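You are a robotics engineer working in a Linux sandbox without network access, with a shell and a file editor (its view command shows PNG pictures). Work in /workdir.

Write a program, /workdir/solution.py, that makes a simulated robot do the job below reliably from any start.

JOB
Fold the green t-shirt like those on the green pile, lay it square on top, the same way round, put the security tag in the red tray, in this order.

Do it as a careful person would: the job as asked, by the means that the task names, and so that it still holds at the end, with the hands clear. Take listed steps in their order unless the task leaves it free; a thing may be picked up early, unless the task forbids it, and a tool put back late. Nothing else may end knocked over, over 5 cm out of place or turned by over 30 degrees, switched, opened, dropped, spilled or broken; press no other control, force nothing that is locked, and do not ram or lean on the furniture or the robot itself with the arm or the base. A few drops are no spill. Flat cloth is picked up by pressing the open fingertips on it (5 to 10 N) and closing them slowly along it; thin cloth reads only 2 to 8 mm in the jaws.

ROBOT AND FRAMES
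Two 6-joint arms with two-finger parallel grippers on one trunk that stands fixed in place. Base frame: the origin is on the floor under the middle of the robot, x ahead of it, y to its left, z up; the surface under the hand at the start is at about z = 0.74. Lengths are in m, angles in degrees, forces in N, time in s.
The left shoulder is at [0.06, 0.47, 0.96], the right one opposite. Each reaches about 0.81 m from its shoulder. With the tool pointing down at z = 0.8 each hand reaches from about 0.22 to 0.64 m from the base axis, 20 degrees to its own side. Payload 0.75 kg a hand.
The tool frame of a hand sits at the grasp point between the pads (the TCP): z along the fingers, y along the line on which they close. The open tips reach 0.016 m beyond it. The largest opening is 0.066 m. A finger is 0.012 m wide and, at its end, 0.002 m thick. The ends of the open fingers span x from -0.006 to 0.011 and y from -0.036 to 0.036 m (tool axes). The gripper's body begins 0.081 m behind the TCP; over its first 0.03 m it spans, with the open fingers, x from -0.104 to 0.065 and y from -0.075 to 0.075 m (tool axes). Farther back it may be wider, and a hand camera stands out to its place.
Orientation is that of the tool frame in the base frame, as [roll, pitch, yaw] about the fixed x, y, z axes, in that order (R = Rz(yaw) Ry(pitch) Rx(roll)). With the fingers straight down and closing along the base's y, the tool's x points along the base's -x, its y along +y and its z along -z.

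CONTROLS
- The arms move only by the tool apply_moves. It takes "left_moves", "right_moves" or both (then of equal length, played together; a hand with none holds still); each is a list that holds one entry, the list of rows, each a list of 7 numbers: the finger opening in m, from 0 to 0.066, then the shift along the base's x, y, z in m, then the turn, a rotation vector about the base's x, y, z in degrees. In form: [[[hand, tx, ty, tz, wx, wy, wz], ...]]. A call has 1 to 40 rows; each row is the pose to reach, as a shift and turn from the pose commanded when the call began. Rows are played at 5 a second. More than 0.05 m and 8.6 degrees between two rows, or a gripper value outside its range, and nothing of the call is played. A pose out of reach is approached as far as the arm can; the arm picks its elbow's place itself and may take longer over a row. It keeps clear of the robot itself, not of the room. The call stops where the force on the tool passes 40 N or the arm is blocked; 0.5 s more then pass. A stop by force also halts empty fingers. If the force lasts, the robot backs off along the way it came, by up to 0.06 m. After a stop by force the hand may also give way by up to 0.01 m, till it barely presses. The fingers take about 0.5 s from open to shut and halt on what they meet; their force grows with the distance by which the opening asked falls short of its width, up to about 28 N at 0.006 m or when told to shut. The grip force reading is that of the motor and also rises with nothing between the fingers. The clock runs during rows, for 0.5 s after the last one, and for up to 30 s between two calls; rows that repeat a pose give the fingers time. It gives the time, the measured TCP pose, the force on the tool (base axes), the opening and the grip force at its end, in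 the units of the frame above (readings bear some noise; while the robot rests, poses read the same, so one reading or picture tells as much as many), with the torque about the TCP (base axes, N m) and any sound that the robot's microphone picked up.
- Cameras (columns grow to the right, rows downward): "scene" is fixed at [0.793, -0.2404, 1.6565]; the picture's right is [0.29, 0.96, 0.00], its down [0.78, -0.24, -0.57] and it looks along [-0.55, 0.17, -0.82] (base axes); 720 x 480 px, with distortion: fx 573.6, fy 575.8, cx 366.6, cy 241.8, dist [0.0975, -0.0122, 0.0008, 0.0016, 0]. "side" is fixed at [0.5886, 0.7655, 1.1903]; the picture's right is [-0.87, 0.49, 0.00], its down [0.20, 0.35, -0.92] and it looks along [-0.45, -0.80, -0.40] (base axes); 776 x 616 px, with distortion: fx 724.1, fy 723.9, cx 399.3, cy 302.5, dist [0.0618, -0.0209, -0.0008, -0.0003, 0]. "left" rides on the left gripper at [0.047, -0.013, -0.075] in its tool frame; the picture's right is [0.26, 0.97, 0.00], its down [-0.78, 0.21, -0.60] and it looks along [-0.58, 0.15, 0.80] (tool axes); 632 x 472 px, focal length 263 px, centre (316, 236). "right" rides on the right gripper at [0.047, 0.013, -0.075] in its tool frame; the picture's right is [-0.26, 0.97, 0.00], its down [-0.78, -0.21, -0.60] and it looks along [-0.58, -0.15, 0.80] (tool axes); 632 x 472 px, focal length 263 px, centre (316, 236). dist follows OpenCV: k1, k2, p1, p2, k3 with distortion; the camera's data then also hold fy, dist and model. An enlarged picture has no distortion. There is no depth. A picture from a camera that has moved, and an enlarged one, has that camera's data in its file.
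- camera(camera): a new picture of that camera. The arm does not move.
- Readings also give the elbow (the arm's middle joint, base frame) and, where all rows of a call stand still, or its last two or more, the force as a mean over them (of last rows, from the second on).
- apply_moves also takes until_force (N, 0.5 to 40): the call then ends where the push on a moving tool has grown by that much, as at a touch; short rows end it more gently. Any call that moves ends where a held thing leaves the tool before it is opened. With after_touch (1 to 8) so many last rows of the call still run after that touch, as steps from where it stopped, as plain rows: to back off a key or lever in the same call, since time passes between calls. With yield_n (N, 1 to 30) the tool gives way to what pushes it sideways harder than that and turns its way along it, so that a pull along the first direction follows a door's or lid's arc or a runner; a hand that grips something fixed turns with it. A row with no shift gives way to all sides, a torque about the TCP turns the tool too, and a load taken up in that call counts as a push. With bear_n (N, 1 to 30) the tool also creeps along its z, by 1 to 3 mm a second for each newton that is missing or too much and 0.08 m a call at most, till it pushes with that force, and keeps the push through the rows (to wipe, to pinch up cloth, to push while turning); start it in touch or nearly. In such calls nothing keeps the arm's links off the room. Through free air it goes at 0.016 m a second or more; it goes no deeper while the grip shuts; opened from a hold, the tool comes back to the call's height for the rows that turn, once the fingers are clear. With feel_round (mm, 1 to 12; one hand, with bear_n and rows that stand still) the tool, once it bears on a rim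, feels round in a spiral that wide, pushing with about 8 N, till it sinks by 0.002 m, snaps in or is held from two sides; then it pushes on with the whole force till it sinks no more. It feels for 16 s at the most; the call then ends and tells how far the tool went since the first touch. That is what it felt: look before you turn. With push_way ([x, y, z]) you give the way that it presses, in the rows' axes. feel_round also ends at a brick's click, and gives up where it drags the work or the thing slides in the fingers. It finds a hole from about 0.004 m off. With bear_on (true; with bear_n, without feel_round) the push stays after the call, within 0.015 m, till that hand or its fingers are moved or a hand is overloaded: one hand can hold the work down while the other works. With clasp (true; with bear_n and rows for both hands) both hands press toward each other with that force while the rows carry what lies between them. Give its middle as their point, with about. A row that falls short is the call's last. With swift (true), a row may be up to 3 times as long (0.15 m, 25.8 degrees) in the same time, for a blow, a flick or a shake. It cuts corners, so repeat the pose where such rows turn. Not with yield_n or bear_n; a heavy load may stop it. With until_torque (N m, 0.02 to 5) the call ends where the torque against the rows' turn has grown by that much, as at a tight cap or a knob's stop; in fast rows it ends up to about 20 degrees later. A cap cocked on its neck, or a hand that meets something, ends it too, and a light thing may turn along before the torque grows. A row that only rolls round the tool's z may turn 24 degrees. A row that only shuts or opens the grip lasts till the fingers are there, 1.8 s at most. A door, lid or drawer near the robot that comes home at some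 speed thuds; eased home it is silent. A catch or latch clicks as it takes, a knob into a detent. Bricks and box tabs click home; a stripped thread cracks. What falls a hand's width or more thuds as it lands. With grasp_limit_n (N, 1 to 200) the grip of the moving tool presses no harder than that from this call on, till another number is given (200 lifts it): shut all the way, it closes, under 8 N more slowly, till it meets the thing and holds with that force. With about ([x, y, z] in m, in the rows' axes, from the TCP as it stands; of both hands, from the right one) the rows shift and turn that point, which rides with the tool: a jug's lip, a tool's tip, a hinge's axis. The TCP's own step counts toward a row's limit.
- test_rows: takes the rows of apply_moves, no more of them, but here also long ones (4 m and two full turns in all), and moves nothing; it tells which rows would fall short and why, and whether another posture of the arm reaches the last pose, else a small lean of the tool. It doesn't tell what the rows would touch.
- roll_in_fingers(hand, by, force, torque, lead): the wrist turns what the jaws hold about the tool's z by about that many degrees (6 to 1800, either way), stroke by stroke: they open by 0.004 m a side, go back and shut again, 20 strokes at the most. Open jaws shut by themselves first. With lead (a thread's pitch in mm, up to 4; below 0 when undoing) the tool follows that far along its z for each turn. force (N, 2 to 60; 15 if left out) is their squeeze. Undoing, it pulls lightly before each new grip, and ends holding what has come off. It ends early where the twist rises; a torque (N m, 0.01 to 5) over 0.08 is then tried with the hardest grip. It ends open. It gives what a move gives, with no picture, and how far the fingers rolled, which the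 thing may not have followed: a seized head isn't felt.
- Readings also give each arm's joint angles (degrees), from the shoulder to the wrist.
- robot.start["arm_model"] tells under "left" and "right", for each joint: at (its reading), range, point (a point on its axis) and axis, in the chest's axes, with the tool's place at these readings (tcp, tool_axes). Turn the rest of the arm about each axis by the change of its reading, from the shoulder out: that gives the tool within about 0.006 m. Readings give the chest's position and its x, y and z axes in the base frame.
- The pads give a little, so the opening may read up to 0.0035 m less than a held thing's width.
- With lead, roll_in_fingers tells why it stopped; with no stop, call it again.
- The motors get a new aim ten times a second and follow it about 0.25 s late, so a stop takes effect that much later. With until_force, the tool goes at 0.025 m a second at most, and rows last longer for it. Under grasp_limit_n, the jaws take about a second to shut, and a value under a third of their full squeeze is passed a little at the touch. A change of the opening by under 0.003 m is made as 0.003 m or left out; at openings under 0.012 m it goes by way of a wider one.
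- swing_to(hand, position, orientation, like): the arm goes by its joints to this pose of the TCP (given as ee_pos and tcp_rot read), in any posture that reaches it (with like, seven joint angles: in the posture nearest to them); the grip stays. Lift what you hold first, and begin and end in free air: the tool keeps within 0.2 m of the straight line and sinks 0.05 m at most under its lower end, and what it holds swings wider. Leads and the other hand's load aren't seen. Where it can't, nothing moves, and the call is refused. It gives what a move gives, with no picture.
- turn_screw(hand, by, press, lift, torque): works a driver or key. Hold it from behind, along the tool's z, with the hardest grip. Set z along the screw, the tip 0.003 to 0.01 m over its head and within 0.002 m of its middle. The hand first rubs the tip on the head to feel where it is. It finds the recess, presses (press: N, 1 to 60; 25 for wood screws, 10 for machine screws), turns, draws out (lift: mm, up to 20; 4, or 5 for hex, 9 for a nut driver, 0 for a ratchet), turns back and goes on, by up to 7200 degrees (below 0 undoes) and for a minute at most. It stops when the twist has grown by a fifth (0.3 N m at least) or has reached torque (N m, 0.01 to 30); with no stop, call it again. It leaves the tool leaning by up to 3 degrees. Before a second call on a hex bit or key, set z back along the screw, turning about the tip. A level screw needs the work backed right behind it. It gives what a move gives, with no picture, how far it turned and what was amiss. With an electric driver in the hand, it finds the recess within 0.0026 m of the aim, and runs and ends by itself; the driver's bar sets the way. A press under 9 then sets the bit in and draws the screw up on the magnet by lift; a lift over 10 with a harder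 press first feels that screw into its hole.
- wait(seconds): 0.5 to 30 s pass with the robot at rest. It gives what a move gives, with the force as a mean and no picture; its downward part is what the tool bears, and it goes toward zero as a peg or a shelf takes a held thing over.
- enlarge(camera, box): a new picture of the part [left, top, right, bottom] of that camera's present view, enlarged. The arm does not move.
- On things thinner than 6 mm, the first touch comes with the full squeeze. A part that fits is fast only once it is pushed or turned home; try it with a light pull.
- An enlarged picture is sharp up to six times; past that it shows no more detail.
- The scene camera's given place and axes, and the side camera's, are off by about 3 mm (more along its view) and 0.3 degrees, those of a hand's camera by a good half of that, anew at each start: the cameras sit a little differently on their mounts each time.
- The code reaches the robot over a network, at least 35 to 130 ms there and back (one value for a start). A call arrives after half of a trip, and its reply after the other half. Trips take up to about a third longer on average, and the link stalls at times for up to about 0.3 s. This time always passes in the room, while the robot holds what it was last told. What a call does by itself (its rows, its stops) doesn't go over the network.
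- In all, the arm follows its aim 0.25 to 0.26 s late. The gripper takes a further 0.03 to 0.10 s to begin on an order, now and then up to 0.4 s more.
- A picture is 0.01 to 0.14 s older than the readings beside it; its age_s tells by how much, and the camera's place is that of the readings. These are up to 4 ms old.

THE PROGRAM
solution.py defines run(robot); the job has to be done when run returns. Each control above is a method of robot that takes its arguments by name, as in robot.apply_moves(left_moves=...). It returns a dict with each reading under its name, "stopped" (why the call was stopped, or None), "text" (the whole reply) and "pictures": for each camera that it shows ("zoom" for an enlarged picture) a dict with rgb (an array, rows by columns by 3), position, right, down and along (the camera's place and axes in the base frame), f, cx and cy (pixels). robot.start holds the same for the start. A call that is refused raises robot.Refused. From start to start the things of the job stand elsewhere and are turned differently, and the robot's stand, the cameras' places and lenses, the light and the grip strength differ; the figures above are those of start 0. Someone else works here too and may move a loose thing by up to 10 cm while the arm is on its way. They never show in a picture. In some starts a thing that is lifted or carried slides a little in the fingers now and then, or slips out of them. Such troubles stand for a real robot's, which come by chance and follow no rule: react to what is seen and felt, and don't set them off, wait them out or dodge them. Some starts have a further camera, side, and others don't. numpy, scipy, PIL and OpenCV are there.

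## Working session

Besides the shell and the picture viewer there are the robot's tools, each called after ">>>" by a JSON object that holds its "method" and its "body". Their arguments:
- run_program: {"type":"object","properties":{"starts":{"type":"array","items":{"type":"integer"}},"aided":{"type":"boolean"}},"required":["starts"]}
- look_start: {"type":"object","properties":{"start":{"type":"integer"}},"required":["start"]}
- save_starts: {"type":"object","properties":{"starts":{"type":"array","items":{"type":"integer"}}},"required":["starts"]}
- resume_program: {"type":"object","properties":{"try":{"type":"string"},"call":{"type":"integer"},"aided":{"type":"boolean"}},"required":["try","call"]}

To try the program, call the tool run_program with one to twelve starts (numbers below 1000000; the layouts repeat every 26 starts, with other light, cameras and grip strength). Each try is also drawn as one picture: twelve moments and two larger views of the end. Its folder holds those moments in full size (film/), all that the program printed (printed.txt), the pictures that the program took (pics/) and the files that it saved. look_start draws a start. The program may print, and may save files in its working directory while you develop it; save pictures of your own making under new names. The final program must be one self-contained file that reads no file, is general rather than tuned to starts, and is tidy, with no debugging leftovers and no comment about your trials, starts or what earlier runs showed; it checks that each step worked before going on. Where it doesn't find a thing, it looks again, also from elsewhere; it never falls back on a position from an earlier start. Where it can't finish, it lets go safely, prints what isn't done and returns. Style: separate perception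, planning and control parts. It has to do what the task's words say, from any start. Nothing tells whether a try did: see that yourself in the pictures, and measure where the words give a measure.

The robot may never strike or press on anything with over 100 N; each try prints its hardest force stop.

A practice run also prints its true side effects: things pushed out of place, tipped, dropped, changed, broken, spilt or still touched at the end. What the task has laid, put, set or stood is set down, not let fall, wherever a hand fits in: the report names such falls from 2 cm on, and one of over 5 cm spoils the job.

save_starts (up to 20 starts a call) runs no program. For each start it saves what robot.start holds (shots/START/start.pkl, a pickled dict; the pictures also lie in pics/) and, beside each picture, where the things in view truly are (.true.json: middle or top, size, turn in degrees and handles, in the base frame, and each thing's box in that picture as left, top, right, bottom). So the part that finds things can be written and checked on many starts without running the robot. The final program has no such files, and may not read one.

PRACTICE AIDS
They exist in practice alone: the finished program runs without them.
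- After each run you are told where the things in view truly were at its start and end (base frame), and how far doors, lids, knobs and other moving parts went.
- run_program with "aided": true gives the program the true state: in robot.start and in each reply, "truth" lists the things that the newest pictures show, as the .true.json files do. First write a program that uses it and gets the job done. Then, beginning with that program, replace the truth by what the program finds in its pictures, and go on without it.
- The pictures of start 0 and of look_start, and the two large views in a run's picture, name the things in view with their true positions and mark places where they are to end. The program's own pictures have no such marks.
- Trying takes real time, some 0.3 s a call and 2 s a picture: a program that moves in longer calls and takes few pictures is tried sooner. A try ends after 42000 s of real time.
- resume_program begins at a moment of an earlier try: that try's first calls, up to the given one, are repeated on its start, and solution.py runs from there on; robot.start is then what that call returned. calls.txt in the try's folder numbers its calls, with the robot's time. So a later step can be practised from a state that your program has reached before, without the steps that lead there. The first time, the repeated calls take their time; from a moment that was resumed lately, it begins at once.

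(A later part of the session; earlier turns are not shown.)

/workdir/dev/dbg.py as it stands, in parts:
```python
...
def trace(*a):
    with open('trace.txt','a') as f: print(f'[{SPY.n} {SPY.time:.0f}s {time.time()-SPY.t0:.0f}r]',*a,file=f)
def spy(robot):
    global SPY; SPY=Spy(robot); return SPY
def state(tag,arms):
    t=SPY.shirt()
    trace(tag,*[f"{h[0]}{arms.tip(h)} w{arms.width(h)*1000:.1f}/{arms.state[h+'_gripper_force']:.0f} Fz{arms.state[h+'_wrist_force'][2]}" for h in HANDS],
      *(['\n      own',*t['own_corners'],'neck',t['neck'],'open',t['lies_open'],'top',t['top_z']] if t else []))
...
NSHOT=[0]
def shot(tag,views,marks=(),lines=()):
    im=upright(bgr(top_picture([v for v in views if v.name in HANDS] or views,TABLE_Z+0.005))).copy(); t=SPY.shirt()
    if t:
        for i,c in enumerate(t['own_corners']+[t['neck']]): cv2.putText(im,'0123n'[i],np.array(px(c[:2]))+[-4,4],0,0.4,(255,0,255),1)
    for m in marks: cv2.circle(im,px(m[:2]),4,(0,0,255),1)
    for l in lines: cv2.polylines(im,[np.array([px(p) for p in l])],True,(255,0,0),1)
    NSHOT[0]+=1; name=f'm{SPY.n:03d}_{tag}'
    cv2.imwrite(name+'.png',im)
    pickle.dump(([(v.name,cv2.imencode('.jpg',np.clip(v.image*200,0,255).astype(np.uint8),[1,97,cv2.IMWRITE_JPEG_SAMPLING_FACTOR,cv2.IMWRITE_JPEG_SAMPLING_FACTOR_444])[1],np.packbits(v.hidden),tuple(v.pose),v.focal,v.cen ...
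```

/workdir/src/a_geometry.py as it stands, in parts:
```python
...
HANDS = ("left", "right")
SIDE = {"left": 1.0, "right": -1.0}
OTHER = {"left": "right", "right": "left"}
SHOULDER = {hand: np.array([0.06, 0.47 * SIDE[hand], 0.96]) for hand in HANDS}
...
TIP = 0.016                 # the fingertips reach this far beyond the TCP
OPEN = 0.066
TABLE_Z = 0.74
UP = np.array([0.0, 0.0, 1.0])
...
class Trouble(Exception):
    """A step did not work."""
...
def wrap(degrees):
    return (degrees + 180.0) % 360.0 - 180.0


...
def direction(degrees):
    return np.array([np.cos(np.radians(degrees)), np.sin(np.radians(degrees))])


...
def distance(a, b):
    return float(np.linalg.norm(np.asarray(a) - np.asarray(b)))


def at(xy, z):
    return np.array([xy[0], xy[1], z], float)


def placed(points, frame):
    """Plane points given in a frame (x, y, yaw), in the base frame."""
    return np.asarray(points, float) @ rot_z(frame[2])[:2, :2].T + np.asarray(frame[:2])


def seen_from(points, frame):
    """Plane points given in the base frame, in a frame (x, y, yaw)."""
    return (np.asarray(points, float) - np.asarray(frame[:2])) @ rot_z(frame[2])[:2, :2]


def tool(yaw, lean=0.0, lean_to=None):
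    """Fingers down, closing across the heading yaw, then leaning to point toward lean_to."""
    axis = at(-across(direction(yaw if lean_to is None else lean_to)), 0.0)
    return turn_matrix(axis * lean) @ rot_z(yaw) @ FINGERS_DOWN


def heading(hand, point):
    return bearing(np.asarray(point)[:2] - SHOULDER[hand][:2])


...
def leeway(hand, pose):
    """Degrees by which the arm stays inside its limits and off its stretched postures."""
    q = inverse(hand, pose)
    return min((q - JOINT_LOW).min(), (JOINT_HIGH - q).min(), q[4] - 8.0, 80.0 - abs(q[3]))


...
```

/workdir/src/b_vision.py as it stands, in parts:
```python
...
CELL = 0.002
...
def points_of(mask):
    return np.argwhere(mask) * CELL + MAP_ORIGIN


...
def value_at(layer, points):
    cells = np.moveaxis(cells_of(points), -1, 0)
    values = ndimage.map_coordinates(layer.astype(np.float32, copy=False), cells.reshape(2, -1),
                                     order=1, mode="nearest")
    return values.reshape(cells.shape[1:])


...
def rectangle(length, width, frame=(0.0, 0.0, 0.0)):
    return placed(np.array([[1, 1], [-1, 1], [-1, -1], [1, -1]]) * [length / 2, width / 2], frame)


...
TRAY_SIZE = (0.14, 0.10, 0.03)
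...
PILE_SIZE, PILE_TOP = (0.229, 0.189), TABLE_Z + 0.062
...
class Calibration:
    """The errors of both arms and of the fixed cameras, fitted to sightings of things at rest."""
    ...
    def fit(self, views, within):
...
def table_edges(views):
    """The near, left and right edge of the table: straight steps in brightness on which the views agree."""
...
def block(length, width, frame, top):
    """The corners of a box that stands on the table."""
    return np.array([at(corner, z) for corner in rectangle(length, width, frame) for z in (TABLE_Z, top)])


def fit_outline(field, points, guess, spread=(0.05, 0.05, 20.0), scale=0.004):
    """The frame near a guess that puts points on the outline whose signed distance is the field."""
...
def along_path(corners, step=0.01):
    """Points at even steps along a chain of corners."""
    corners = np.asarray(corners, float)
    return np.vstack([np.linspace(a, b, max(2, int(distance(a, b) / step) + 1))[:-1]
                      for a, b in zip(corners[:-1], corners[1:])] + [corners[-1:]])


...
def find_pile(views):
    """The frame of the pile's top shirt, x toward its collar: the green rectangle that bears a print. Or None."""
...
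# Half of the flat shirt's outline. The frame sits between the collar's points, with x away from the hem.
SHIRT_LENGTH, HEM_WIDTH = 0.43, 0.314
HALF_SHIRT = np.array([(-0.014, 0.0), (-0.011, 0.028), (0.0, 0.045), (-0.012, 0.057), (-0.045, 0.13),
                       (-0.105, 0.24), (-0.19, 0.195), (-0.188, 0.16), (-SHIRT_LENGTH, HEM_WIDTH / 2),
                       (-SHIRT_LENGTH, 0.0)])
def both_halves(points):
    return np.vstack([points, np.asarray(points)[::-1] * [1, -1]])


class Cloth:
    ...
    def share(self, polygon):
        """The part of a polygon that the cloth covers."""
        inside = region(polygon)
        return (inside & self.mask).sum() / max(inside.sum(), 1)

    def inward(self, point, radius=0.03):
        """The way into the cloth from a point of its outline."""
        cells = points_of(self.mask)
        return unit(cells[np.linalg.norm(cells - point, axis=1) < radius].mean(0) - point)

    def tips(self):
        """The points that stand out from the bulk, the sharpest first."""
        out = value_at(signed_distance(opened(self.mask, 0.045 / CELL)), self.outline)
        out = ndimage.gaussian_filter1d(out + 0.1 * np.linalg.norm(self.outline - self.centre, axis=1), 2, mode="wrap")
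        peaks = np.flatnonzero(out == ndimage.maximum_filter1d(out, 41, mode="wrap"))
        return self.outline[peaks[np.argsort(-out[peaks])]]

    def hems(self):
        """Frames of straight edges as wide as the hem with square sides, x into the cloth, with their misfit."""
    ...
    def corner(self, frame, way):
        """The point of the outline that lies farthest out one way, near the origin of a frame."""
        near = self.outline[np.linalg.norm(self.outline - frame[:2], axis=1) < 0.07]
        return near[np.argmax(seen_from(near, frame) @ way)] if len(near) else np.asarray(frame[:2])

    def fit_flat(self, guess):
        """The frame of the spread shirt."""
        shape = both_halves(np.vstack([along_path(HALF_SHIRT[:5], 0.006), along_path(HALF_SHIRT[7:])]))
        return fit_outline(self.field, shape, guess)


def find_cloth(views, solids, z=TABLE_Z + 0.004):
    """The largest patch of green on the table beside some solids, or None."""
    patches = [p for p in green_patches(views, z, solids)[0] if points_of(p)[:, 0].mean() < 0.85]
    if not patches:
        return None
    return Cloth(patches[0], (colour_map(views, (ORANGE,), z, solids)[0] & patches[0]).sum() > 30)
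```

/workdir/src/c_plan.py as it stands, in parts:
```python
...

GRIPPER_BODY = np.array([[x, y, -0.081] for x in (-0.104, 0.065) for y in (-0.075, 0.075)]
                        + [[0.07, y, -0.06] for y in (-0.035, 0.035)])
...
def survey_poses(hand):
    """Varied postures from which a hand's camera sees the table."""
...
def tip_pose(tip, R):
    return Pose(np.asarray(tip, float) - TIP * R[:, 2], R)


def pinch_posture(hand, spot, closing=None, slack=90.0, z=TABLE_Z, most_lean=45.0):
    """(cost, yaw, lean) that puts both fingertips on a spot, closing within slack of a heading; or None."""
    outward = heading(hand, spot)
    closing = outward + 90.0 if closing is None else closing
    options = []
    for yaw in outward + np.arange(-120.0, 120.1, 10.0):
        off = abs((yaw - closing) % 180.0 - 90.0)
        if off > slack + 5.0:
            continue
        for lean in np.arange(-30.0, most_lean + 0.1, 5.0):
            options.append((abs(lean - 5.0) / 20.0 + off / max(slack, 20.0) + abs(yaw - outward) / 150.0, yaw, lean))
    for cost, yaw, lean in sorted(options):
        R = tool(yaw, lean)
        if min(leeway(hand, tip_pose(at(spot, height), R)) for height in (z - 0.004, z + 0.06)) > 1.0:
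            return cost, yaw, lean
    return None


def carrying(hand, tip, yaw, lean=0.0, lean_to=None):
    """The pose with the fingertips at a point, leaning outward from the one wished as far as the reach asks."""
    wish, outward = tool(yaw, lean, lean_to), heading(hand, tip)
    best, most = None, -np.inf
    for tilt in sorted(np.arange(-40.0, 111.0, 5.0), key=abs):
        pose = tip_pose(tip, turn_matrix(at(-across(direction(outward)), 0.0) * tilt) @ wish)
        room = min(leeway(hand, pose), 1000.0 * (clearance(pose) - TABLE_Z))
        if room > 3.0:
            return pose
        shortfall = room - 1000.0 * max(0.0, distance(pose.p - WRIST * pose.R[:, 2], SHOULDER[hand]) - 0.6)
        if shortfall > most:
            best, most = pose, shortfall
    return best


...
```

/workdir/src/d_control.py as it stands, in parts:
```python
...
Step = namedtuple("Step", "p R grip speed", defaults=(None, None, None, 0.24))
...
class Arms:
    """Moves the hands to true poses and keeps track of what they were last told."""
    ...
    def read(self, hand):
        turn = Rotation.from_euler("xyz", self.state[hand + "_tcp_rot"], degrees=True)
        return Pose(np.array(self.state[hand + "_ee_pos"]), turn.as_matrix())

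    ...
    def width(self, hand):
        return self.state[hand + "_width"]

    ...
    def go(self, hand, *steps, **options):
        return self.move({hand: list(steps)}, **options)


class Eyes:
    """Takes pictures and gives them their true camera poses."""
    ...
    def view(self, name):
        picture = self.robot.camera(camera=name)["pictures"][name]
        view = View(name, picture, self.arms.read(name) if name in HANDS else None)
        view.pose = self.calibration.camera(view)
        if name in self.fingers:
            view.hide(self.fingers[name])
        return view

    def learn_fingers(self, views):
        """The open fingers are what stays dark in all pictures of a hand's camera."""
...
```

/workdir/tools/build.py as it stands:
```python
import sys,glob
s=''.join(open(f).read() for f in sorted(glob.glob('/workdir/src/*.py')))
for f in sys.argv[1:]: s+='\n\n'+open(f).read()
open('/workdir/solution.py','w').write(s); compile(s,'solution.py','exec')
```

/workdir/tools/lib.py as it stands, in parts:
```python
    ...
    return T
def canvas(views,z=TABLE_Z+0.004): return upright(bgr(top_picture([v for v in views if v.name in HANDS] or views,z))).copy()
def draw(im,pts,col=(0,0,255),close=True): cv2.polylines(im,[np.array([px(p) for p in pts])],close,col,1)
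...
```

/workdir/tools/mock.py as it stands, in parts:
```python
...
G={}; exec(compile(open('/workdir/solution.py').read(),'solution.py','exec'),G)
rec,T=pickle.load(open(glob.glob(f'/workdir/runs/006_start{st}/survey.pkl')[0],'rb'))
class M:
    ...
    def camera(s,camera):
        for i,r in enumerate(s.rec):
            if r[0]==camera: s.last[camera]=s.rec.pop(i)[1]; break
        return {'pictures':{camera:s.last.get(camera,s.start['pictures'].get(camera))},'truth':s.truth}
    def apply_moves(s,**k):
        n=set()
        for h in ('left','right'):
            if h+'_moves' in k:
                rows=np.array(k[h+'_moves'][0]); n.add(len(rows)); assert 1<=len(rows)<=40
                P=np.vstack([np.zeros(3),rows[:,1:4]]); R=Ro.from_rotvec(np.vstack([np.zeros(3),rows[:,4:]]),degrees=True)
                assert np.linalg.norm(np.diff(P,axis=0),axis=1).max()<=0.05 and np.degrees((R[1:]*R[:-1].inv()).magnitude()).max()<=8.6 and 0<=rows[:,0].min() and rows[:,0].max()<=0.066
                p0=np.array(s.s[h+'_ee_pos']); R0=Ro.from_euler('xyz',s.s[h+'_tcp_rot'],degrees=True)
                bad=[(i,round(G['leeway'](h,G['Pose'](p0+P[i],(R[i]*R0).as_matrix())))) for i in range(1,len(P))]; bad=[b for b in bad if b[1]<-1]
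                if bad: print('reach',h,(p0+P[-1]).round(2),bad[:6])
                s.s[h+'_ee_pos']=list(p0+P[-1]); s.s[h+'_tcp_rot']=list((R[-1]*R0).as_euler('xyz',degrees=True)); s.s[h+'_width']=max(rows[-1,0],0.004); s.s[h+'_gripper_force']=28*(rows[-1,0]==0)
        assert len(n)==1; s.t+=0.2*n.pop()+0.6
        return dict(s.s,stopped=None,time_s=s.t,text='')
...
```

View /workdir/view/a.png

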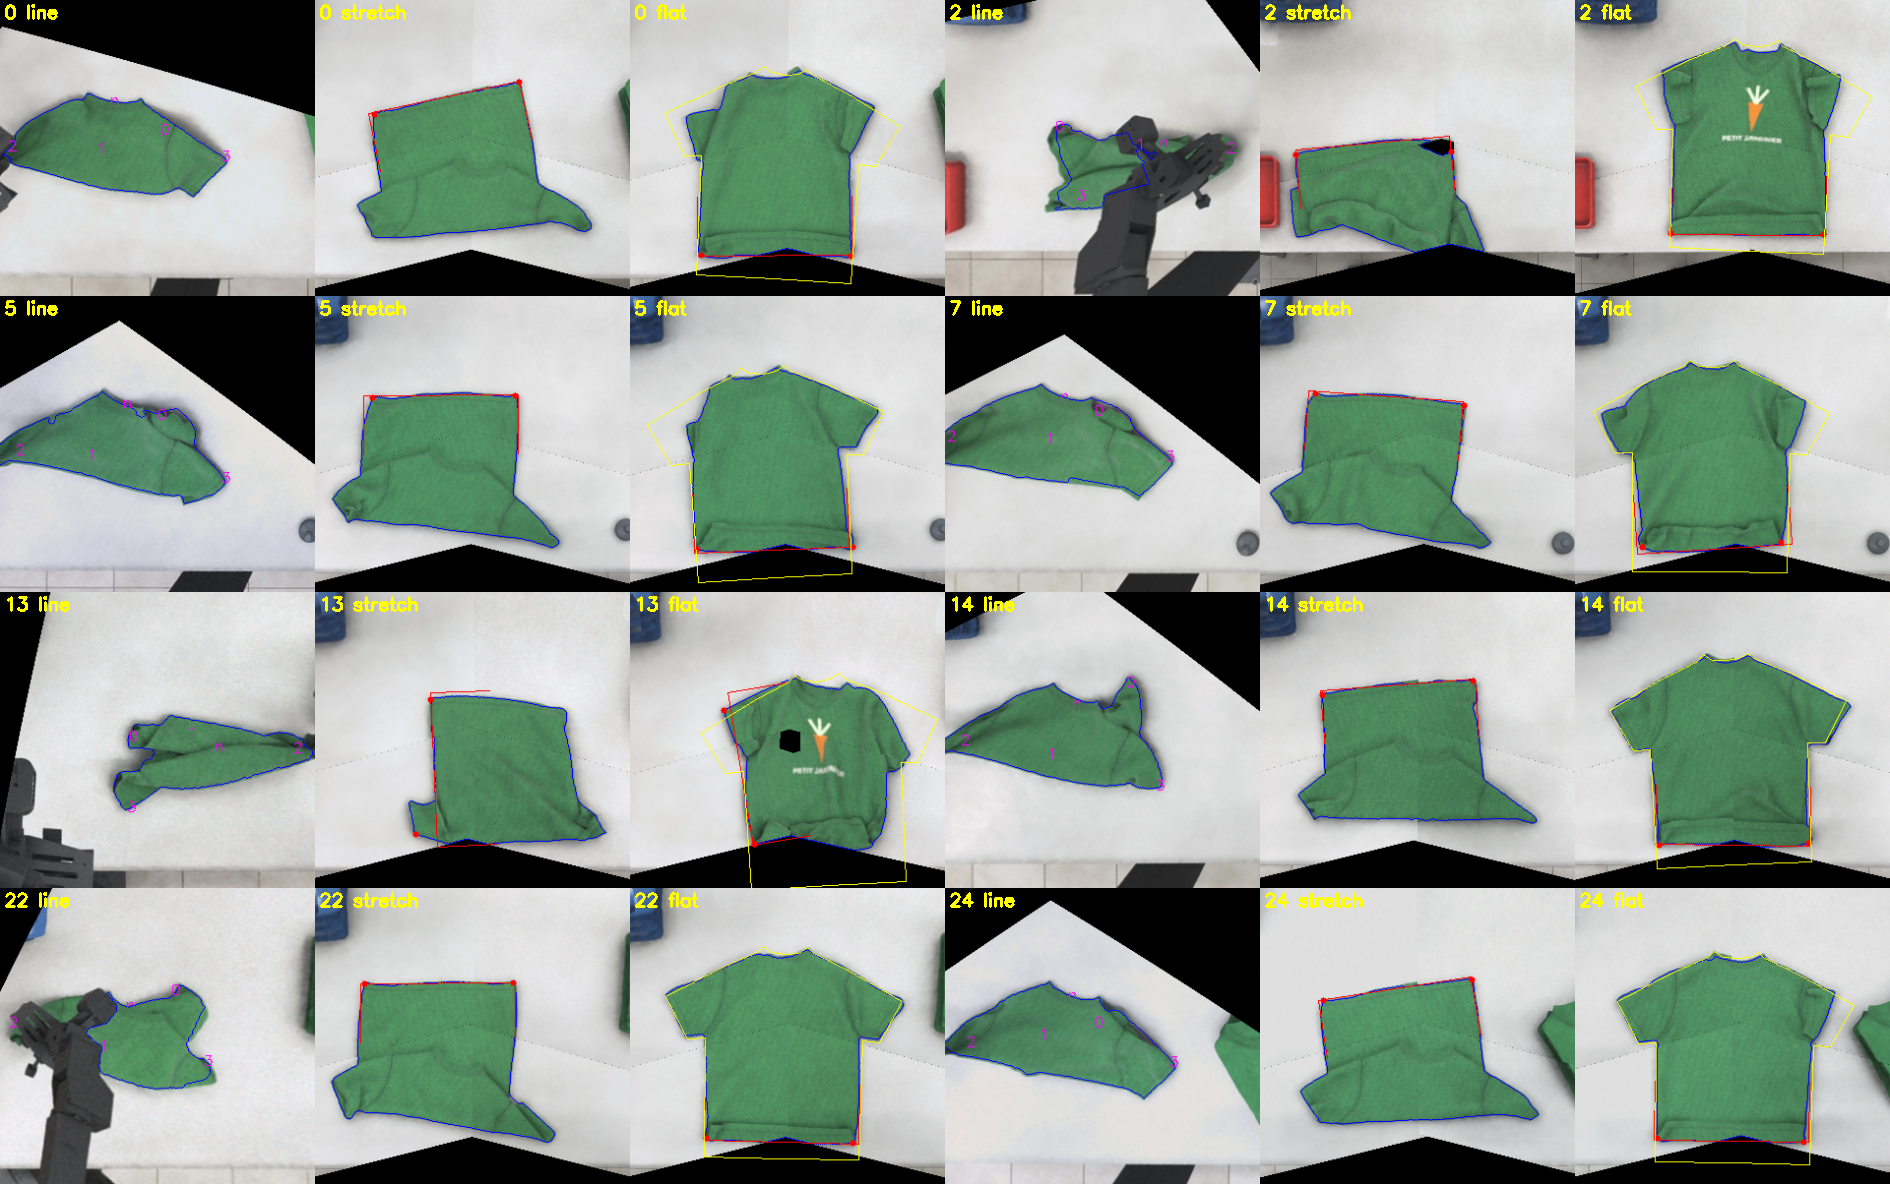

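```bash
cd /workdir && python3 - <<'E'
s=open('src/b_vision.py').read()
i=s.index('    def fit_flat'); j=s.index('def find_cloth')
s=s[:i]+'''    def fit(self, guess, folded=()):
        """The frame of the spread shirt, of which the sides given as +1 or -1 are folded in."""
        crease = along_path([(-0.05, FOLD), (-0.3, FOLD)])
        side = np.vstack([along_path(HALF_SHIRT[3:5]), along_path([HALF_SHIRT[7], (-0.38, HEM_WIDTH / 2)])])
        collar = along_path(np.vstack([HALF_SHIRT[:4], [(-0.022, 0.08)]]), 0.004)
        shape = np.vstack([np.vstack([collar, crease if sign in folded else side]) * [1, sign] for sign in (1, -1)])
        return fit_outline(self.field, shape, guess)

    def collar_end(self, frame):
        """A frame moved along its axis to the far end of the cloth."""
        local = seen_from(self.outline, frame)
        local = local[np.abs(local[:, 1]) < 0.15]
        end = local[:, 0].max()
        shoulders = local[np.abs(local[:, 0] - end + 0.04) < 0.02, 1]
        return np.r_[placed([end, (shoulders.min() + shoulders.max()) / 2], frame), frame[2]]

    def near_end(self, frame):
        """How far back along the axis of a frame the cloth reaches."""
        reach = np.arange(-0.6, 0.0, CELL)
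        return float(np.median([reach[np.argmax(value_at(self.field, placed(np.column_stack(
            [reach, np.full(len(reach), off)]), frame)) < 0)] for off in (-0.015, 0.0, 0.015)]))


'''+s[j:]
s=s.replace("SHIRT_LENGTH, HEM_WIDTH = 0.43, 0.314\n","SHIRT_LENGTH, HEM_WIDTH = 0.43, 0.314\nFOLD = PILE_SIZE[1] / 2\n")
open('src/b_vision.py','w').write(s)

s=open('src/c_plan.py').read()
i=s.index('def pinch_posture'); j=s.index('def carrying')
s=s[:i]+'''def pinch_at(hand, spot, closing=None, slack=90.0, z=TABLE_Z):
    """The Pinch with both fingertips on a spot that closes within slack of a heading; None if out of reach."""
    outward = heading(hand, spot)
    if distance(spot, SHOULDER[hand][:2]) > 0.76:
        return None
    closing = outward + 90.0 if closing is None else closing
    options = []
    for yaw in outward + wrap(closing - 90.0 + np.arange(0.0, 360.0, 10.0) - outward):
        off = abs((yaw - closing) % 180.0 - 90.0)
        if off <= slack and abs(yaw - outward) < 125.0:
            options += [(abs(lean - 5.0) / 30.0 + off / max(slack, 20.0) + abs(yaw - outward) / 300.0, yaw, lean)
                        for lean in np.arange(-30.0, 45.1, 5.0)]
    for cost, yaw, lean in sorted(options):
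        if min(leeway(hand, tip_pose(at(spot, height), tool(yaw, lean))) for height in (z - 0.003, z + 0.04)) > 1.0:
            return Pinch(hand, at(spot, z), yaw, lean, cost)
    return None


def reaches(hand, tip):
    return leeway(hand, carrying(hand, tip, heading(hand, tip))) > 1.0


'''+s[j:]
s=s.replace('GRIPPER_BODY =','''Pinch = namedtuple("Pinch", "hand spot yaw lean cost")
Hold = namedtuple("Hold", "tip yaw lean lean_to", defaults=(None, 0.0, None))
GRIPPER_BODY =''',1)
s+='''

def arc(start, end, rise, count=6):
    """Points on a flattened half circle from one point to another."""
    return [start + (end - start) * (1 - np.cos(angle)) / 2 + UP * rise * np.sin(angle)
            for angle in np.linspace(0.0, np.pi, count + 1)[1:]]


# ======================================================================
# Planning: where the shirt is spread, and how it is folded
# ======================================================================

SHIRT_OUTLINE = both_halves(HALF_SHIRT)


def gap(polygon, other):
    """The least distance between two polygons; negative where they overlap."""
    contour = np.asarray(polygon, np.float32) * 1000.0
    return min(-cv2.pointPolygonTest(contour, tuple(1000.0 * point), True)
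               for point in along_path(np.vstack([other, other[:1]]))) / 1000.0


def work_place(near_edge, obstacles):
    """The frame for the spread shirt: as near the robot and its middle as the things on its right allow."""
    for y in np.arange(0.0, 0.16, 0.01):
        frame = np.array([max(near_edge + 0.015, 0.26) + SHIRT_LENGTH, y, 0.0])
        if all(gap(placed(SHIRT_OUTLINE, frame), polygon) > 0.035 for polygon in obstacles):
            break
    return frame


def tray_berth(tray, place, near_edge, left_edge):
    """Where the tray stands out of the shirt's way; None if it does so already."""
    swept = cv2.convexHull(placed(SHIRT_OUTLINE, place).astype(np.float32))[:, 0]
    if tray[1] > place[1] and gap(swept, rectangle(*TRAY_SIZE[:2], tray)) > 0.07:
        return None
    return np.array([max(near_edge + 0.1, 0.33), min(left_edge - 0.07, place[1] + 0.37), 0.0])


def farthest_for_both(y, span, z):
    """The largest x at which both hands reach their ends of a span."""
    return next((x for x in np.arange(0.74, 0.4, -0.01)
                 if all(reaches(hand, np.array([x, y + SIDE[hand] * span / 2, z])) for hand in HANDS)), 0.4)


def mirrored(point, frame, side):
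    return placed(seen_from(point, frame) * [1, -1] + [0, 2 * side * FOLD], frame)


def side_fold(cloth, frame, side, first):
    """(Pinch, goal) that folds in what stands out most on one side of the strip; None if nothing does."""
    local = seen_from(cloth.outline, frame)
    out = side * local[:, 1] - FOLD
    if out.max() < 0.012:
        return None
    hem = cloth.near_end(frame)
    at_hem = not first and local[np.argmax(out), 0] < hem + 0.11
    if first:
        merit = out - 0.35 * np.abs(local[:, 0] + 0.12)
    else:
        merit = out - 0.8 * (local[:, 0] - hem) if at_hem else out
    options = []
    for index in [i for i in np.argsort(-merit) if out[i] > 0.4 * out.max()][:120:4]:
        spot = cloth.outline[index] + 0.011 * cloth.inward(cloth.outline[index])
        goal = placed([hem + 0.015, side * 0.03], frame) if at_hem else mirrored(spot, frame, side)
        for hand in HANDS:
            if reaches(hand, at(goal, TABLE_Z + 0.03)):
                pinch = pinch_at(hand, spot, frame[2] + 90.0, 50.0)
                if pinch:
                    strain = max(0.0, distance(goal, SHOULDER[hand][:2]) - 0.62)
                    options.append((0.008 * pinch.cost + 0.15 * strain - merit[index], pinch, goal))
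        if len(options) > 8:
            break
    if not options:
        raise Trouble("a side of the shirt is out of reach")
    return min(options, key=lambda option: option[0])[1:]
'''
open('src/c_plan.py','w').write(s)

s=open('src/d_control.py').read()
s+='''

def to(pose, grip=None, speed=0.24):
    return Step(pose.p, pose.R, grip, speed)


class Hands:
    """What the hands do with things: look at them, pinch, carry and let go."""

    SAFE_Z = TABLE_Z + 0.14

    def __init__(self, arms, eyes):
        self.arms, self.eyes = arms, eyes
        self.yaw = {hand: 0.0 for hand in HANDS}
        self.holding = set()

    def must(self, steps, **options):
        stopped = self.arms.move(steps, **options)
        if stopped:
            raise Trouble(stopped)

    def travel(self, poses, grip=OPEN):
        """Takes empty hands to poses, rising clear of the table's things first."""
        steps = {}
        for hand, pose in poses.items():
            now = self.arms.goal(hand)
            tip = now.p + TIP * now.R[:, 2]
            low = tip[2] < self.SAFE_Z - 0.01
            steps[hand] = [to(carrying(hand, at(tip, self.SAFE_Z), self.yaw[hand]) if low else now),
                           to(pose, grip[hand] if isinstance(grip, dict) else grip)]
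        self.must(steps)

    def resting(self, hand):
        return carrying(hand, np.array([0.33, 0.4 * SIDE[hand], 1.06]), 0.0)

    def views(self, places):
        """Pictures from hands that stand with their fingertips at points, as upright as they can."""
        self.travel({hand: carrying(hand, np.asarray(tip, float), 0.0) for hand, tip in places.items()})
        return [self.eyes.view(hand) for hand in places]

    def hover(self, pinches, opening):
        """Brings hands over their spots while an idle hand gets out of the way; returns what they see."""
        poses = {hand: self.resting(hand) for hand in HANDS if hand not in self.holding}
        for pinch in pinches:
            poses[pinch.hand] = carrying(pinch.hand, pinch.spot + 0.1 * UP, pinch.yaw, pinch.lean)
            self.yaw[pinch.hand] = pinch.yaw
        self.travel(poses, {hand: opening if hand in [p.hand for p in pinches] else OPEN for hand in poses})
        return [self.eyes.view(pinch.hand) for pinch in pinches]

    def pinch(self, pinches, opening):
        """Presses the open fingertips on cloth and closes them slowly along it."""
        self.must({p.hand: [to(tip_pose(p.spot + height * UP, tool(p.yaw, p.lean)), None, speed)
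                            for height, speed in ((0.035, 0.2), (0.003, 0.1))] for p in pinches})
        self.must({p.hand: [Step(grip=part * opening) for part in (1, 1, 0.75, 0.5, 0.25, 0, 0)] for p in pinches},
                  bear_n=6, push_way=[0, 0, -1])
        self.holding |= {p.hand for p in pinches}
        self.check_hold()

    def check_hold(self):
        for hand in self.holding:
            if self.arms.width(hand) < 0.001:
                raise Trouble(f"the {hand} hand holds no cloth")

    def carry(self, paths, speed=0.24, **options):
        """Moves holding hands through lists of Holds, or of points for their fingertips."""
        steps = {hand: [] for hand in paths}
        for hand, path in paths.items():
            for hold in path:
                hold = hold if isinstance(hold, Hold) else Hold(hold)
                self.yaw[hand] = self.yaw[hand] if hold.yaw is None else hold.yaw
                steps[hand].append(to(carrying(hand, np.asarray(hold.tip, float), self.yaw[hand], *hold[2:]), None, speed))
        self.must(steps, **options)
        self.check_hold()

    def release(self, away=(0.0, 0.0), opening=0.026):
        """Opens the holding hands and draws them off the cloth."""
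        hands, self.holding = self.holding, set()
        self.must({hand: [Step(grip=opening), Step(), Step(self.arms.goal(hand).p + at(away, 0.025), speed=0.12),
                          to(carrying(hand, self.arms.tip(hand) + at(away, 0.1), self.yaw[hand]))] for hand in hands})

    def shift_tray(self, start, end):
        """Lifts the tray a little by its left wall and sets it down in another frame."""
        yaw = wrap(2 * start[2]) / 2
        turned = yaw + wrap(2 * (end[2] - yaw)) / 2
        wall = [0.0, TRAY_SIZE[1] / 2 - 0.003]
        here, there = (at(placed(wall, (*frame[:2], angle)), TABLE_Z + 0.013)
                       for frame, angle in ((start, yaw), (end, turned)))
        self.travel({"left": carrying("left", here + 0.12 * UP, yaw)}, 0.04)
        self.must({"left": [to(carrying("left", here + 0.04 * UP, yaw)), to(carrying("left", here, yaw), None, 0.1)]})
        self.must({"left": [Step(grip=0.0), Step()]}, grasp_limit_n=12)
        self.must({"left": [to(carrying("left", here + 0.012 * UP, yaw), None, 0.1),
                            to(carrying("left", there + 0.012 * UP, turned), None, 0.2),
                            to(carrying("left", there, turned), None, 0.1)]})
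        self.must({"left": [Step(grip=0.035), Step(), to(carrying("left", there + 0.06 * UP, turned))]}, grasp_limit_n=200)
        self.yaw["left"] = turned
'''
open('src/d_control.py','w').write(s)
E
cat > src/e_job.py <<'E'


# ======================================================================
# The job
# ======================================================================

class Job:
    def __init__(self, robot):
        self.calibration = Calibration()
        self.arms = Arms(robot, self.calibration)
        self.eyes = Eyes(robot, self.arms, self.calibration)
        self.hands = Hands(self.arms, self.eyes)

    # ---------------------------------------------------------------- looking

    def survey(self):
        views = []
        for index, poses in enumerate(zip(*(survey_poses(hand) for hand in HANDS))):
            self.hands.travel(dict(zip(HANDS, poses)))
            views += [self.eyes.view(name) for name in list(HANDS) + (self.eyes.fixed if index == 3 else [])]
        self.eyes.learn_fingers(views)
        self.calibration.fit(views, 0.09)
        self.near_edge, self.left_edge, _ = table_edges(views)
        views = [view for view in views if view.name in HANDS]
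        self.pile = find_pile(views)
        self.tray, self.tag = self.calibration.things["tray"], self.calibration.things["tag"]
        self.place = work_place(self.near_edge, [rectangle(*PILE_SIZE, self.pile), rectangle(0.06, 0.06, self.tag)])
        return views

    def cloth_in(self, views):
        return find_cloth(views, [block(PILE_SIZE[0] + 0.035, PILE_SIZE[1] + 0.03, self.pile, PILE_TOP + 0.003)])

    def look(self, y=None):
        """The shirt as both hands see it from above."""
        y = self.place[1] if y is None else y
        views = []
        for x, z in ((0.28, 1.1), (0.47, 1.07)):
            views += self.hands.views({hand: (x, y + 0.16 * SIDE[hand], z) for hand in HANDS})
        return self.cloth_in(views)

    def take(self, pinches, cloth, opening=0.036):
        self.hands.hover(pinches, opening)
        self.hands.pinch(pinches, opening)

    # ---------------------------------------------------------------- spreading

    def fetch(self, cloth, tip):
        """Drags the shirt so that a tip of it comes within the left hand's reach."""
        inner = points_of(cloth.field < -0.008)[::7]
        for spot in inner[np.argsort(np.linalg.norm(inner - tip, axis=1))]:
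            pinch = pinch_at("right", spot) or pinch_at("left", spot)
            if pinch:
                break
        else:
            raise Trouble("the shirt is out of reach")
        self.take([pinch], cloth, 0.05)
        goal = spot + np.array([0.47, 0.04]) - tip
        self.hands.carry({pinch.hand: [at(spot, TABLE_Z + 0.02), at(goal, TABLE_Z + 0.02), at(goal, TABLE_Z + 0.01)]}, 0.15)
        self.hands.release(opening=0.04)

    def stretch(self, cloth):
        """Hangs the shirt from a tip, takes the tip farthest from that too, and lays it out between them."""
        y = self.place[1]
        tip = cloth.tips()[0]
        pinch = pinch_at("left", tip + 0.014 * cloth.inward(tip))
        if pinch is None or pinch.lean > 40:
            return self.fetch(cloth, tip)
        self.take([pinch], cloth, 0.05)
        x = max(0.48, self.near_edge + 0.2)
        self.hands.carry({"left": [at(pinch.spot, 0.9), (x, y - 0.08, 1.23), (x, y - 0.1, 1.19),
                                   (x, y + 0.06, 0.98), (x, y + 0.27, 0.8)]})
        cloth = self.cloth_in(self.hands.views({"right": (x - 0.15, y - 0.16, 1.08)}))
        held = self.arms.tip("left")[:2]
        tip = max(cloth.outline, key=lambda point: distance(point, held) - 0.35 * point[0])
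        self.take([pinch_at("right", tip + 0.014 * cloth.inward(tip))], cloth, 0.05)
        half = min(0.22, distance(tip, held) / 2 + 0.02)
        start = max(self.near_edge + 0.02, 0.27)
        path = ((x - 0.06, 0.95), (start, 1.1), (start, 1.06), (start + 0.15, 0.92), (start + 0.35, 0.765))
        self.hands.carry({hand: [(ahead, y + SIDE[hand] * half, z) for ahead, z in path] for hand in HANDS})
        self.hands.release(opening=0.04)

    def lay_by_hem(self, cloth, hem):
        """Lifts the shirt by the corners of its hem and draws it out flat toward the robot."""
        corners = {hand: cloth.corner(np.r_[placed([0.0, SIDE[hand] * HEM_WIDTH / 2], hem), hem[2]],
                                      np.array([-1.0, SIDE[hand]])) for hand in HANDS}
        pinches = [pinch_at(hand, placed([0.01, -0.02 * SIDE[hand]], (*corners[hand], hem[2])), hem[2], 30.0)
                   for hand in HANDS]
        if None in pinches:
            raise Trouble("the hem is out of reach")
        self.take(pinches, cloth)
        span = HEM_WIDTH - 0.034
        y, end = self.place[1], self.place[0] - SHIRT_LENGTH + 0.01
        top = TABLE_Z + SHIRT_LENGTH + 0.025
        far, farther = farthest_for_both(y, span, top), farthest_for_both(y, span, top - 0.06)
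        path = ((hem[0] + 0.05, 0.86, 0), (far - 0.2, top - 0.1, 0), (far - 0.1, top, 0), (far, top, 0),
                (farther, top - 0.06, 0), ((farther + end) / 2 + 0.02, 0.93, 25), (end + 0.04, 0.775, 25))
        self.hands.carry({hand: [Hold((x, y + SIDE[hand] * span / 2, z), -90.0 * SIDE[hand], lean, 0.0)
                                 for x, z, lean in path] for hand in HANDS})
        self.hands.carry({hand: [Hold((end, y + SIDE[hand] * span / 2, TABLE_Z + 0.012), None, 25.0, 0.0)]
                          for hand in HANDS}, 0.08)
        self.hands.release((-0.012, 0.0))

    def spread(self, cloth):
        """Works on the shirt until it lies flat, face down, with its hem toward the robot."""
        for _ in range(5):
            misfit, hem = min([item for item in cloth.hems() if abs(wrap(item[1][2])) < 40], key=lambda item: item[0],
                              default=(1.0, None))
            if misfit < 0.007:
                frame = cloth.fit(cloth.collar_end(hem))
                if cloth.share(placed(SHIRT_OUTLINE, frame)) > 0.86:
                    return cloth, frame
                self.lay_by_hem(cloth, hem)
            else:
                self.stretch(cloth)
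            cloth = self.look()
        raise Trouble("the shirt did not spread")

    # ---------------------------------------------------------------- folding

    def fold_sides(self, cloth, frame):
        folded = []
        for side in (1, -1):
            for turn in range(3):
                move = side_fold(cloth, frame, side, turn == 0)
                if move is None:
                    break
                pinch, goal = move
                self.take([pinch], cloth)
                start = self.arms.tip(pinch.hand)
                goal = at(goal, TABLE_Z + 0.016)
                self.hands.carry({pinch.hand: arc(start, goal, max(0.33 * distance(start, goal), 0.02))}, 0.16)
                self.hands.release()
                folded.append(side)
                cloth = self.look()
                frame = cloth.fit(frame, folded)
        return cloth, frame

    def fold_half(self, cloth, frame):
        """Draws the strip nearer by its hem, then folds the hem over to the collar."""
        hem = placed([cloth.near_end(frame) + 0.01, 0.0], frame)
        hand = "left" if frame[1] > 0.03 else "right"
        pinch = pinch_at(hand, hem, frame[2], 20.0)
        self.take([pinch], cloth)
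        back = max(hem[0] - (frame[0] - 0.6) + 0.03, 0.21)
        drawn = placed([back - hem[0], 0.0], (*hem, frame[2]))
        self.hands.carry({hand: [at(hem, TABLE_Z + 0.03), at(drawn, TABLE_Z + 0.12)]}, 0.12)
        cloth = self.cloth_in(self.hands.views({OTHER[hand]: (0.5, frame[1] - 0.2 * SIDE[hand], 1.05)}))
        frame = cloth.fit(cloth.collar_end(frame), (1, -1))
        self.hands.travel({OTHER[hand]: self.hands.resting(OTHER[hand])})
        path = ((-0.36, 0.15), (-0.27, 0.165), (-0.18, 0.15), (-0.11, 0.11), (-0.06, 0.065), (-0.04, 0.03))
        self.hands.carry({hand: [at(placed([u, 0.0], frame), TABLE_Z + z) for u, z in path]}, 0.16)
        self.hands.release()
        cloth = self.look()
        return cloth, cloth.fit(frame, (1, -1))

    def lay_on_pile(self, cloth, frame):
        """Lifts the folded shirt by its crease, turns it round and drapes it on the pile, collar side up."""
        crease = placed([cloth.near_end(frame) + 0.01, 0.0], frame)
        pinch = pinch_at("right", crease, frame[2], 20.0)
        self.take([pinch], cloth, 0.04)
        length = -cloth.near_end(frame)
        turned = pinch.yaw - 180.0 + wrap(self.pile[2] - frame[2])
        high = PILE_TOP + length + 0.04
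        over = placed([PILE_SIZE[0] / 2, 0.0], self.pile)
        above = placed([-0.04, 0.0], frame)
        lift = [at(placed([u * length, 0.0], frame), TABLE_Z + z * length) for u, z in ((-0.9, 0.35), (-0.6, 0.8), (-0.3, 1.05))]
        swing = [Hold(at(above + part * (over - above), high), pinch.yaw + part * (turned - pinch.yaw))
                 for part in (0.0, 0.25, 0.5, 0.75, 1.0)]
        self.hands.carry({"right": lift + swing}, 0.16)
        self.hanging()
        path = ((0.115, length - 0.01, 0), (0.06, 0.72 * length, 20), (-0.02, 0.36 * length, 35), (-0.08, 0.04, 40), (-0.105, 0.016, 40))
        self.hands.carry({"right": [Hold(at(placed([u, 0.0], self.pile), PILE_TOP + z), None, lean, self.pile[2])
                                    for u, z, lean in path]}, 0.12)
        self.hands.release(-0.025 * direction(self.pile[2]), 0.03)

    def hanging(self):
        pass

    def look_at_pile(self):
        views = []
        for back, aside in ((0.09, 0.0), (0.0, 0.0)):
            views += self.hands.views({"right": (self.pile[0] - back, self.pile[1] + aside, 1.08)})
        return views

    def do(self):
        views = self.survey()
        berth = tray_berth(self.tray, self.place, self.near_edge, self.left_edge)
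        if berth is not None:
            self.hands.shift_tray(self.tray, berth)
        cloth, frame = self.spread(self.cloth_in(views))
        cloth, frame = self.fold_sides(cloth, frame)
        cloth, frame = self.fold_half(cloth, frame)
        self.lay_on_pile(cloth, frame)
        self.look_at_pile()


def run(robot):
    try:
        Job(robot).do()
    except Trouble as trouble:
        print("Not done:", trouble)
E
cat > dev/hooks.py <<'E'
import traceback
def _wrap(cls,name,before=None,after=None):
    f=getattr(cls,name)
    def g(self,*a,**k):
        if before: before(self,*a,**k)
        r=f(self,*a,**k)
        if after: after(self,r,*a,**k)
        return r
    setattr(cls,name,g)
STAGE=['start']
def _stage(n): 
    def b(self,*a,**k): STAGE[0]=n; trace('==',n)
    return b
for _n,_t in (('fetch','fetch'),('stretch','stretch'),('lay_by_hem','flat'),('fold_sides','side'),('fold_half','half'),('lay_on_pile','pile')): _wrap(Job,_n,before=_stage(_t))
def _cl(self,r,views):
    shot(STAGE[0]+('1' if len(views)==1 else ''),views,lines=[r.outline[::3]] if r else []); state('seen',self.arms)
_wrap(Job,'cloth_in',after=_cl)
_wrap(Job,'survey',after=lambda s,r: trace('cal',s.calibration.error,'edges',s.near_edge,s.left_edge,'place',s.place,'pile',s.pile,'tray',s.tray,'tag',s.tag))
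_wrap(Hands,'pinch',before=lambda s,p,o: trace('pinch',*[f'{q.hand} {q.spot} {q.yaw:.0f} {q.lean:.0f}' for q in p]),after=lambda s,r,*a: state('pinched',s.arms))
_wrap(Hands,'carry',after=lambda s,r,*a,**k: state('carried',s.arms))
_wrap(Job,'look_at_pile',after=lambda s,r:(shot('onpile',r,lines=[rectangle(*PILE_SIZE,s.pile)],z=PILE_TOP+0.01),state('onpile',s.arms)))
_wrap(Job,'hanging',after=lambda s,r:[s.eyes.view(n) for n in s.eyes.fixed])
_wrap(Cloth,'fit',after=lambda s,r,*a,**k: trace('fit',r,'share',round(s.share(placed(SHIRT_OUTLINE,r)),3),'hem',round(s.near_end(r),3)))
_run=run
def run(robot):
    robot=spy(robot)
    try: _run(robot)
    except Exception: trace(traceback.format_exc()); print(traceback.format_exc()[-300:])
E
python3 - <<'E'
s=open('/workdir/dev/dbg.py').read()
s=s.replace("def shot(tag,views,marks=(),lines=()):","def shot(tag,views,marks=(),lines=(),z=TABLE_Z+0.005):").replace("or views,TABLE_Z+0.005)","or views,z)")
open('/workdir/dev/dbg.py','w').write(s)
E
python3 tools/build.py dev/dbg.py dev/hooks.py && python3 tools/mock.py 8; cat /tmp/mock/trace.txt | grep -v own | cut -c1-220 | head -30
```

```text
~~~~~~~~~~~~^^^^^^^
  File "solution.py", line 1262, in g
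    r=f(self,*a,**k)
  File "solution.py", line 1086, in stretch
    tip = max(cloth.outline, key=lambda point: distance(point, held) - 0.35 * point[0])
              ^^^^^^^^^^^^^
AttributeError: 'NoneType' object has no attribute 'outline'

ok 37.4
[23 15s 5r] cal 0.4441900543959773 edges 0.2760000228881836 0.7420001029968262 place [0.721 0.15  0.   ] pile [ 0.525 -0.173 -7.654] tray [ 0.501  0.408 22.115] tag [ 0.48  -0.379 33.981]
[28 23s 7r] seen l[0.376 0.567 0.813] w35.0/0 Fz0.3 r[ 0.457 -0.167  1.137] w66.0/0 Fz0.0 
[28 23s 8r] == stretch
[30 26s 8r] pinch left [0.577 0.291 0.74 ] -19 5
[32 29s 8r] pinched l[0.577 0.291 0.743] w4.0/28 Fz0.3 r[ 0.33 -0.4   1.06] w66.0/0 Fz0.0 
[33 35s 8r] carried l[0.48 0.42 0.8 ] w4.0/28 Fz0.3 r[ 0.33 -0.4   1.06] w66.0/0 Fz0.0 
[35 37s 8r] seen l[0.48 0.42 0.8 ] w4.0/28 Fz0.3 r[ 0.33 -0.01  1.08] w66.0/0 Fz0.0 
[35 37s 8r] Traceback (most recent call last):
  File "solution.py", line 1283, in run
    try: _run(robot)
         ~~~~^^^^^^^
  File "solution.py", line 1211, in run
    Job(robot).do()
    ~~~~~~~~~~~~~^^
  File "solution.py", line 1202, in do
    cloth, frame = self.spread(self.cloth_in(views))
                   ~~~~~~~~~~~^^^^^^^^^^^^^^^^^^^^^^
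  File "solution.py", line 1126, in spread
    self.stretch(cloth)
    ~~~~~~~~~~~~^^^^^^^
  File "solution.py", line 1262, in g
    r=f(self,*a,**k)
  File "solution.py", line 1086, in stretch
    tip = max(cloth.outline, key=lambda point: distance(point, held) - 0.35 * point[0])
              ^^^^^^^^^^^^^
AttributeError: 'NoneType' object has no attribute 'outline'
```

```bash
cd /workdir && python3 - <<'E'
s=open('tools/mock.py').read()
s=s.replace('''        for i,r in enumerate(s.rec):
            if r[0]==camera: s.last[camera]=s.rec.pop(i)[1]; break
''','''        for i,r in enumerate(s.rec):
            if r[0]==camera: s.last[camera]=s.rec.pop(i)[1]; break
        else:
            if camera in ('left','right'): return {'pictures':{camera:s.render(camera)},'truth':s.truth}
''')
s=s.replace('''    def apply_moves''','''    def render(s,h):
        J=G['JOB'][0]; p=dict(s.start['pictures'][h]); R0=Ro.from_euler('xyz',s.start[h+'_tcp_rot'],degrees=True).as_matrix(); R=Ro.from_euler('xyz',s.s[h+'_tcp_rot'],degrees=True).as_matrix()
        p['position']=np.array(s.s[h+'_ee_pos'])+R@R0.T@(np.array(p['position'])-s.start[h+'_ee_pos'])
        for k in ('right','down','along'): p[k]=R@R0.T@np.array(p[k])
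        v=G['View'](h,p,J.arms.read(h)); v.pose=J.calibration.camera(v); st_=G['STAGE'][0]; P=J.place; placed=G['placed']; H=G['HALF_SHIRT']; hold=bool(J.hands.holding); z=0.744
        if s.stage!=st_: s.stage=st_; s.n=0
        if s.held and not hold: s.n+=1
        s.held=hold; fo=np.array([(-0.014,0),(0,0.045),(-0.03,0.095),(-0.43,0.095),(-0.43,0)]); bh=G['both_halves']; c=np.array(s.truth[0]['centre'][:2])
        heap=np.array([(0.07,0.1),(0.03,0.1),(-0.05,0.1),(-0.1,-0.05),(0.05,-0.1),(0.05,0.06)])
        if st_=='start': poly=heap+c
        elif st_=='fetch': poly=heap+(c if s.n==0 and not s.moved else [0.4,-0.06])
        elif st_=='stretch': poly=np.array([(0.48,0.27),(0.56,0.06),(0.42,-0.12),(0.37,-0.06)])+[0,P[1]] if hold else bh(np.array([(0.62,0.24),(0.54,0.2),(0.54,0.157),(0.35,0.157)]))+[0,P[1]]
        elif st_=='flat' : poly=placed(bh(H),P)
        elif st_=='side': poly=placed([bh(H),np.vstack([np.vstack([fo[:3],[(-0.25,0.095),(-0.4,0.135),(-0.43,0.1)],fo[4:]]),H[::-1]*[1,-1]]),np.vstack([fo,H[::-1]*[1,-1]]),bh(fo)][min(s.rel,3)],P)
        elif st_=='half': poly=placed(bh(fo if hold or not s.rel else np.maximum(fo,[-0.225,-1])),(0.6,P[1],0))
        else: poly=placed(bh(np.maximum(fo,[-0.225,-1]))+[0.114,0],J.pile); z=0.81
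        import cv2
        im=np.full(p['rgb'].shape,210,np.uint8); loc=(np.column_stack([G['along_path'](np.vstack([poly,poly[:1]])),np.full(len(G['along_path'](np.vstack([poly,poly[:1]]))),z)])-v.pose.p)@v.pose.R
        cv2.fillPoly(im,[(loc[:,:2]/np.maximum(loc[:,2:],0.02)*v.focal+v.centre).astype(np.int32)],(60,130,80)); p['rgb']=im; return p
    stage=None; held=False; n=0; moved=False; rel=0; rstage=None
    def apply_moves''')
s=s.replace("        n=set()\n","""        n=set()
        if s.rstage!=G['STAGE'][0]: s.rstage=G['STAGE'][0]; s.rel=0
        if 'bear_n' in k: s.rel+=1; s.moved=True
""")
s=s.replace("print('reach',h,","print('reach',G['STAGE'][0],h,")
open('tools/mock.py','w').write(s)
s=open('dev/hooks.py').read()
s=s.replace("_run=run","JOB=[None]\n_wrap(Job,'__init__',after=lambda s,r,*a: JOB.__setitem__(0,s))\n_run=run")
open('dev/hooks.py','w').write(s)
E
python3 tools/build.py dev/dbg.py dev/hooks.py; for s in 0 8 15 17; do python3 tools/mock.py $s; grep -E "==|pinch " /tmp/mock/trace.txt | cut -d']' -f2- | tr '\n' ';' | cut -c1-900; echo; done
```

```text
^^
    return umr_minimum(a, axis, None, out, keepdims, initial, where)
ValueError: zero-size array to reduction operation minimum which has no identity

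ok 44.8
 == stretch; pinch left [0.549 0.089 0.74 ] -38 10; pinch right [ 0.42  -0.104  0.74 ] 45 5;

^^
    return umr_minimum(a, axis, None, out, keepdims, initial, where)
ValueError: zero-size array to reduction operation minimum which has no identity

ok 54.39999999999999
 == stretch; pinch left [0.577 0.291 0.74 ] -19 5; pinch right [0.419 0.046 0.74 ] 55 15;

^^
    return umr_minimum(a, axis, None, out, keepdims, initial, where)
ValueError: zero-size array to reduction operation minimum which has no identity

ok 67.0
 == stretch; == fetch; pinch right [ 0.634 -0.036  0.74 ] 37 45; == stretch; pinch left [0.454 0.03  0.74 ] -48 5; pinch right [ 0.419 -0.104  0.74 ] 46 5;

^^
    return umr_minimum(a, axis, None, out, keepdims, initial, where)
ValueError: zero-size array to reduction operation minimum which has no identity

ok 67.6
 == stretch; == fetch; pinch right [ 0.656 -0.134  0.74 ] 29 30; == stretch; pinch left [0.455 0.032 0.74 ] -48 5; pinch right [ 0.419 -0.104  0.74 ] 46 5;
```

```bash
cd /workdir && python3 - <<'E'
s=open('src/b_vision.py').read()
s=s.replace('''        local = seen_from(self.outline, frame)
        local = local[np.abs(local[:, 1]) < 0.15]
        end = local[:, 0].max()
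        shoulders = local[np.abs(local[:, 0] - end + 0.04) < 0.02, 1]
''','''        local = seen_from(points_of(self.mask), frame)
        local = local[np.abs(local[:, 1]) < max(0.15, np.abs(local[:, 1]).min() + 0.05)]
        end = local[:, 0].max()
        shoulders = local[local[:, 0] > end - 0.04, 1]
''')
open('src/b_vision.py','w').write(s)
E
python3 tools/build.py dev/dbg.py dev/hooks.py; for s in 0 8 15; do python3 tools/mock.py $s; grep -E "==|pinch " /tmp/mock/trace.txt | cut -d']' -f2- | tr '\n' ';' | cut -c1-1100; echo; done
```

```text
ok 157.19999999999996
 == stretch; pinch left [0.549 0.089 0.74 ] -38 10; pinch right [ 0.42  -0.104  0.74 ] 45 5; == flat; pinch left [0.362 0.138 0.74 ] -90 5 right [ 0.36  -0.136  0.74 ] 90 5; == side; pinch left [0.581 0.229 0.74 ] 0 5; pinch left [0.293 0.124 0.74 ] 0 5; pinch right [ 0.579 -0.227  0.74 ] 0 5; == half; pinch right [0.27 0.   0.74] 90 5; == pile; pinch right [ 0.386 -0.     0.74 ] 90 5;

reach pile right [ 0.41 -0.16  0.83] [(13, -3), (14, -8)]
reach pile right [ 0.39 -0.16  0.93] [(6, -7), (7, -2)]
ok 171.6
 == stretch; pinch left [0.577 0.291 0.74 ] -19 5; pinch right [0.419 0.046 0.74 ] 55 15; == flat; pinch left [0.36  0.286 0.74 ] -90 5 right [0.364 0.012 0.74 ] 90 5; == side; pinch left [0.61  0.377 0.74 ] -0 5; pinch left [0.324 0.274 0.74 ] 0 5; pinch left [ 0.558 -0.047  0.74 ] -40 45; == half; pinch left [0.303 0.149 0.74 ] -90 5; == pile; pinch right [0.386 0.15  0.74 ] 80 40;

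ok 181.2
 == stretch; == fetch; pinch right [ 0.634 -0.036  0.74 ] 37 45; == stretch; pinch left [0.454 0.03  0.74 ] -48 5; pinch right [ 0.419 -0.104  0.74 ] 46 5; == flat; pinch left [0.36  0.136 0.74 ] -90 5 right [ 0.362 -0.136  0.74 ] 90 5; == side; pinch left [0.613 0.202 0.74 ] 0 10; pinch left [0.369 0.123 0.74 ] 0 5; pinch right [ 0.613 -0.202  0.74 ] 0 10; == half; pinch right [0.347 0.    0.74 ] 90 5; == pile; pinch right [0.386 0.    0.74 ] 90 5;
```

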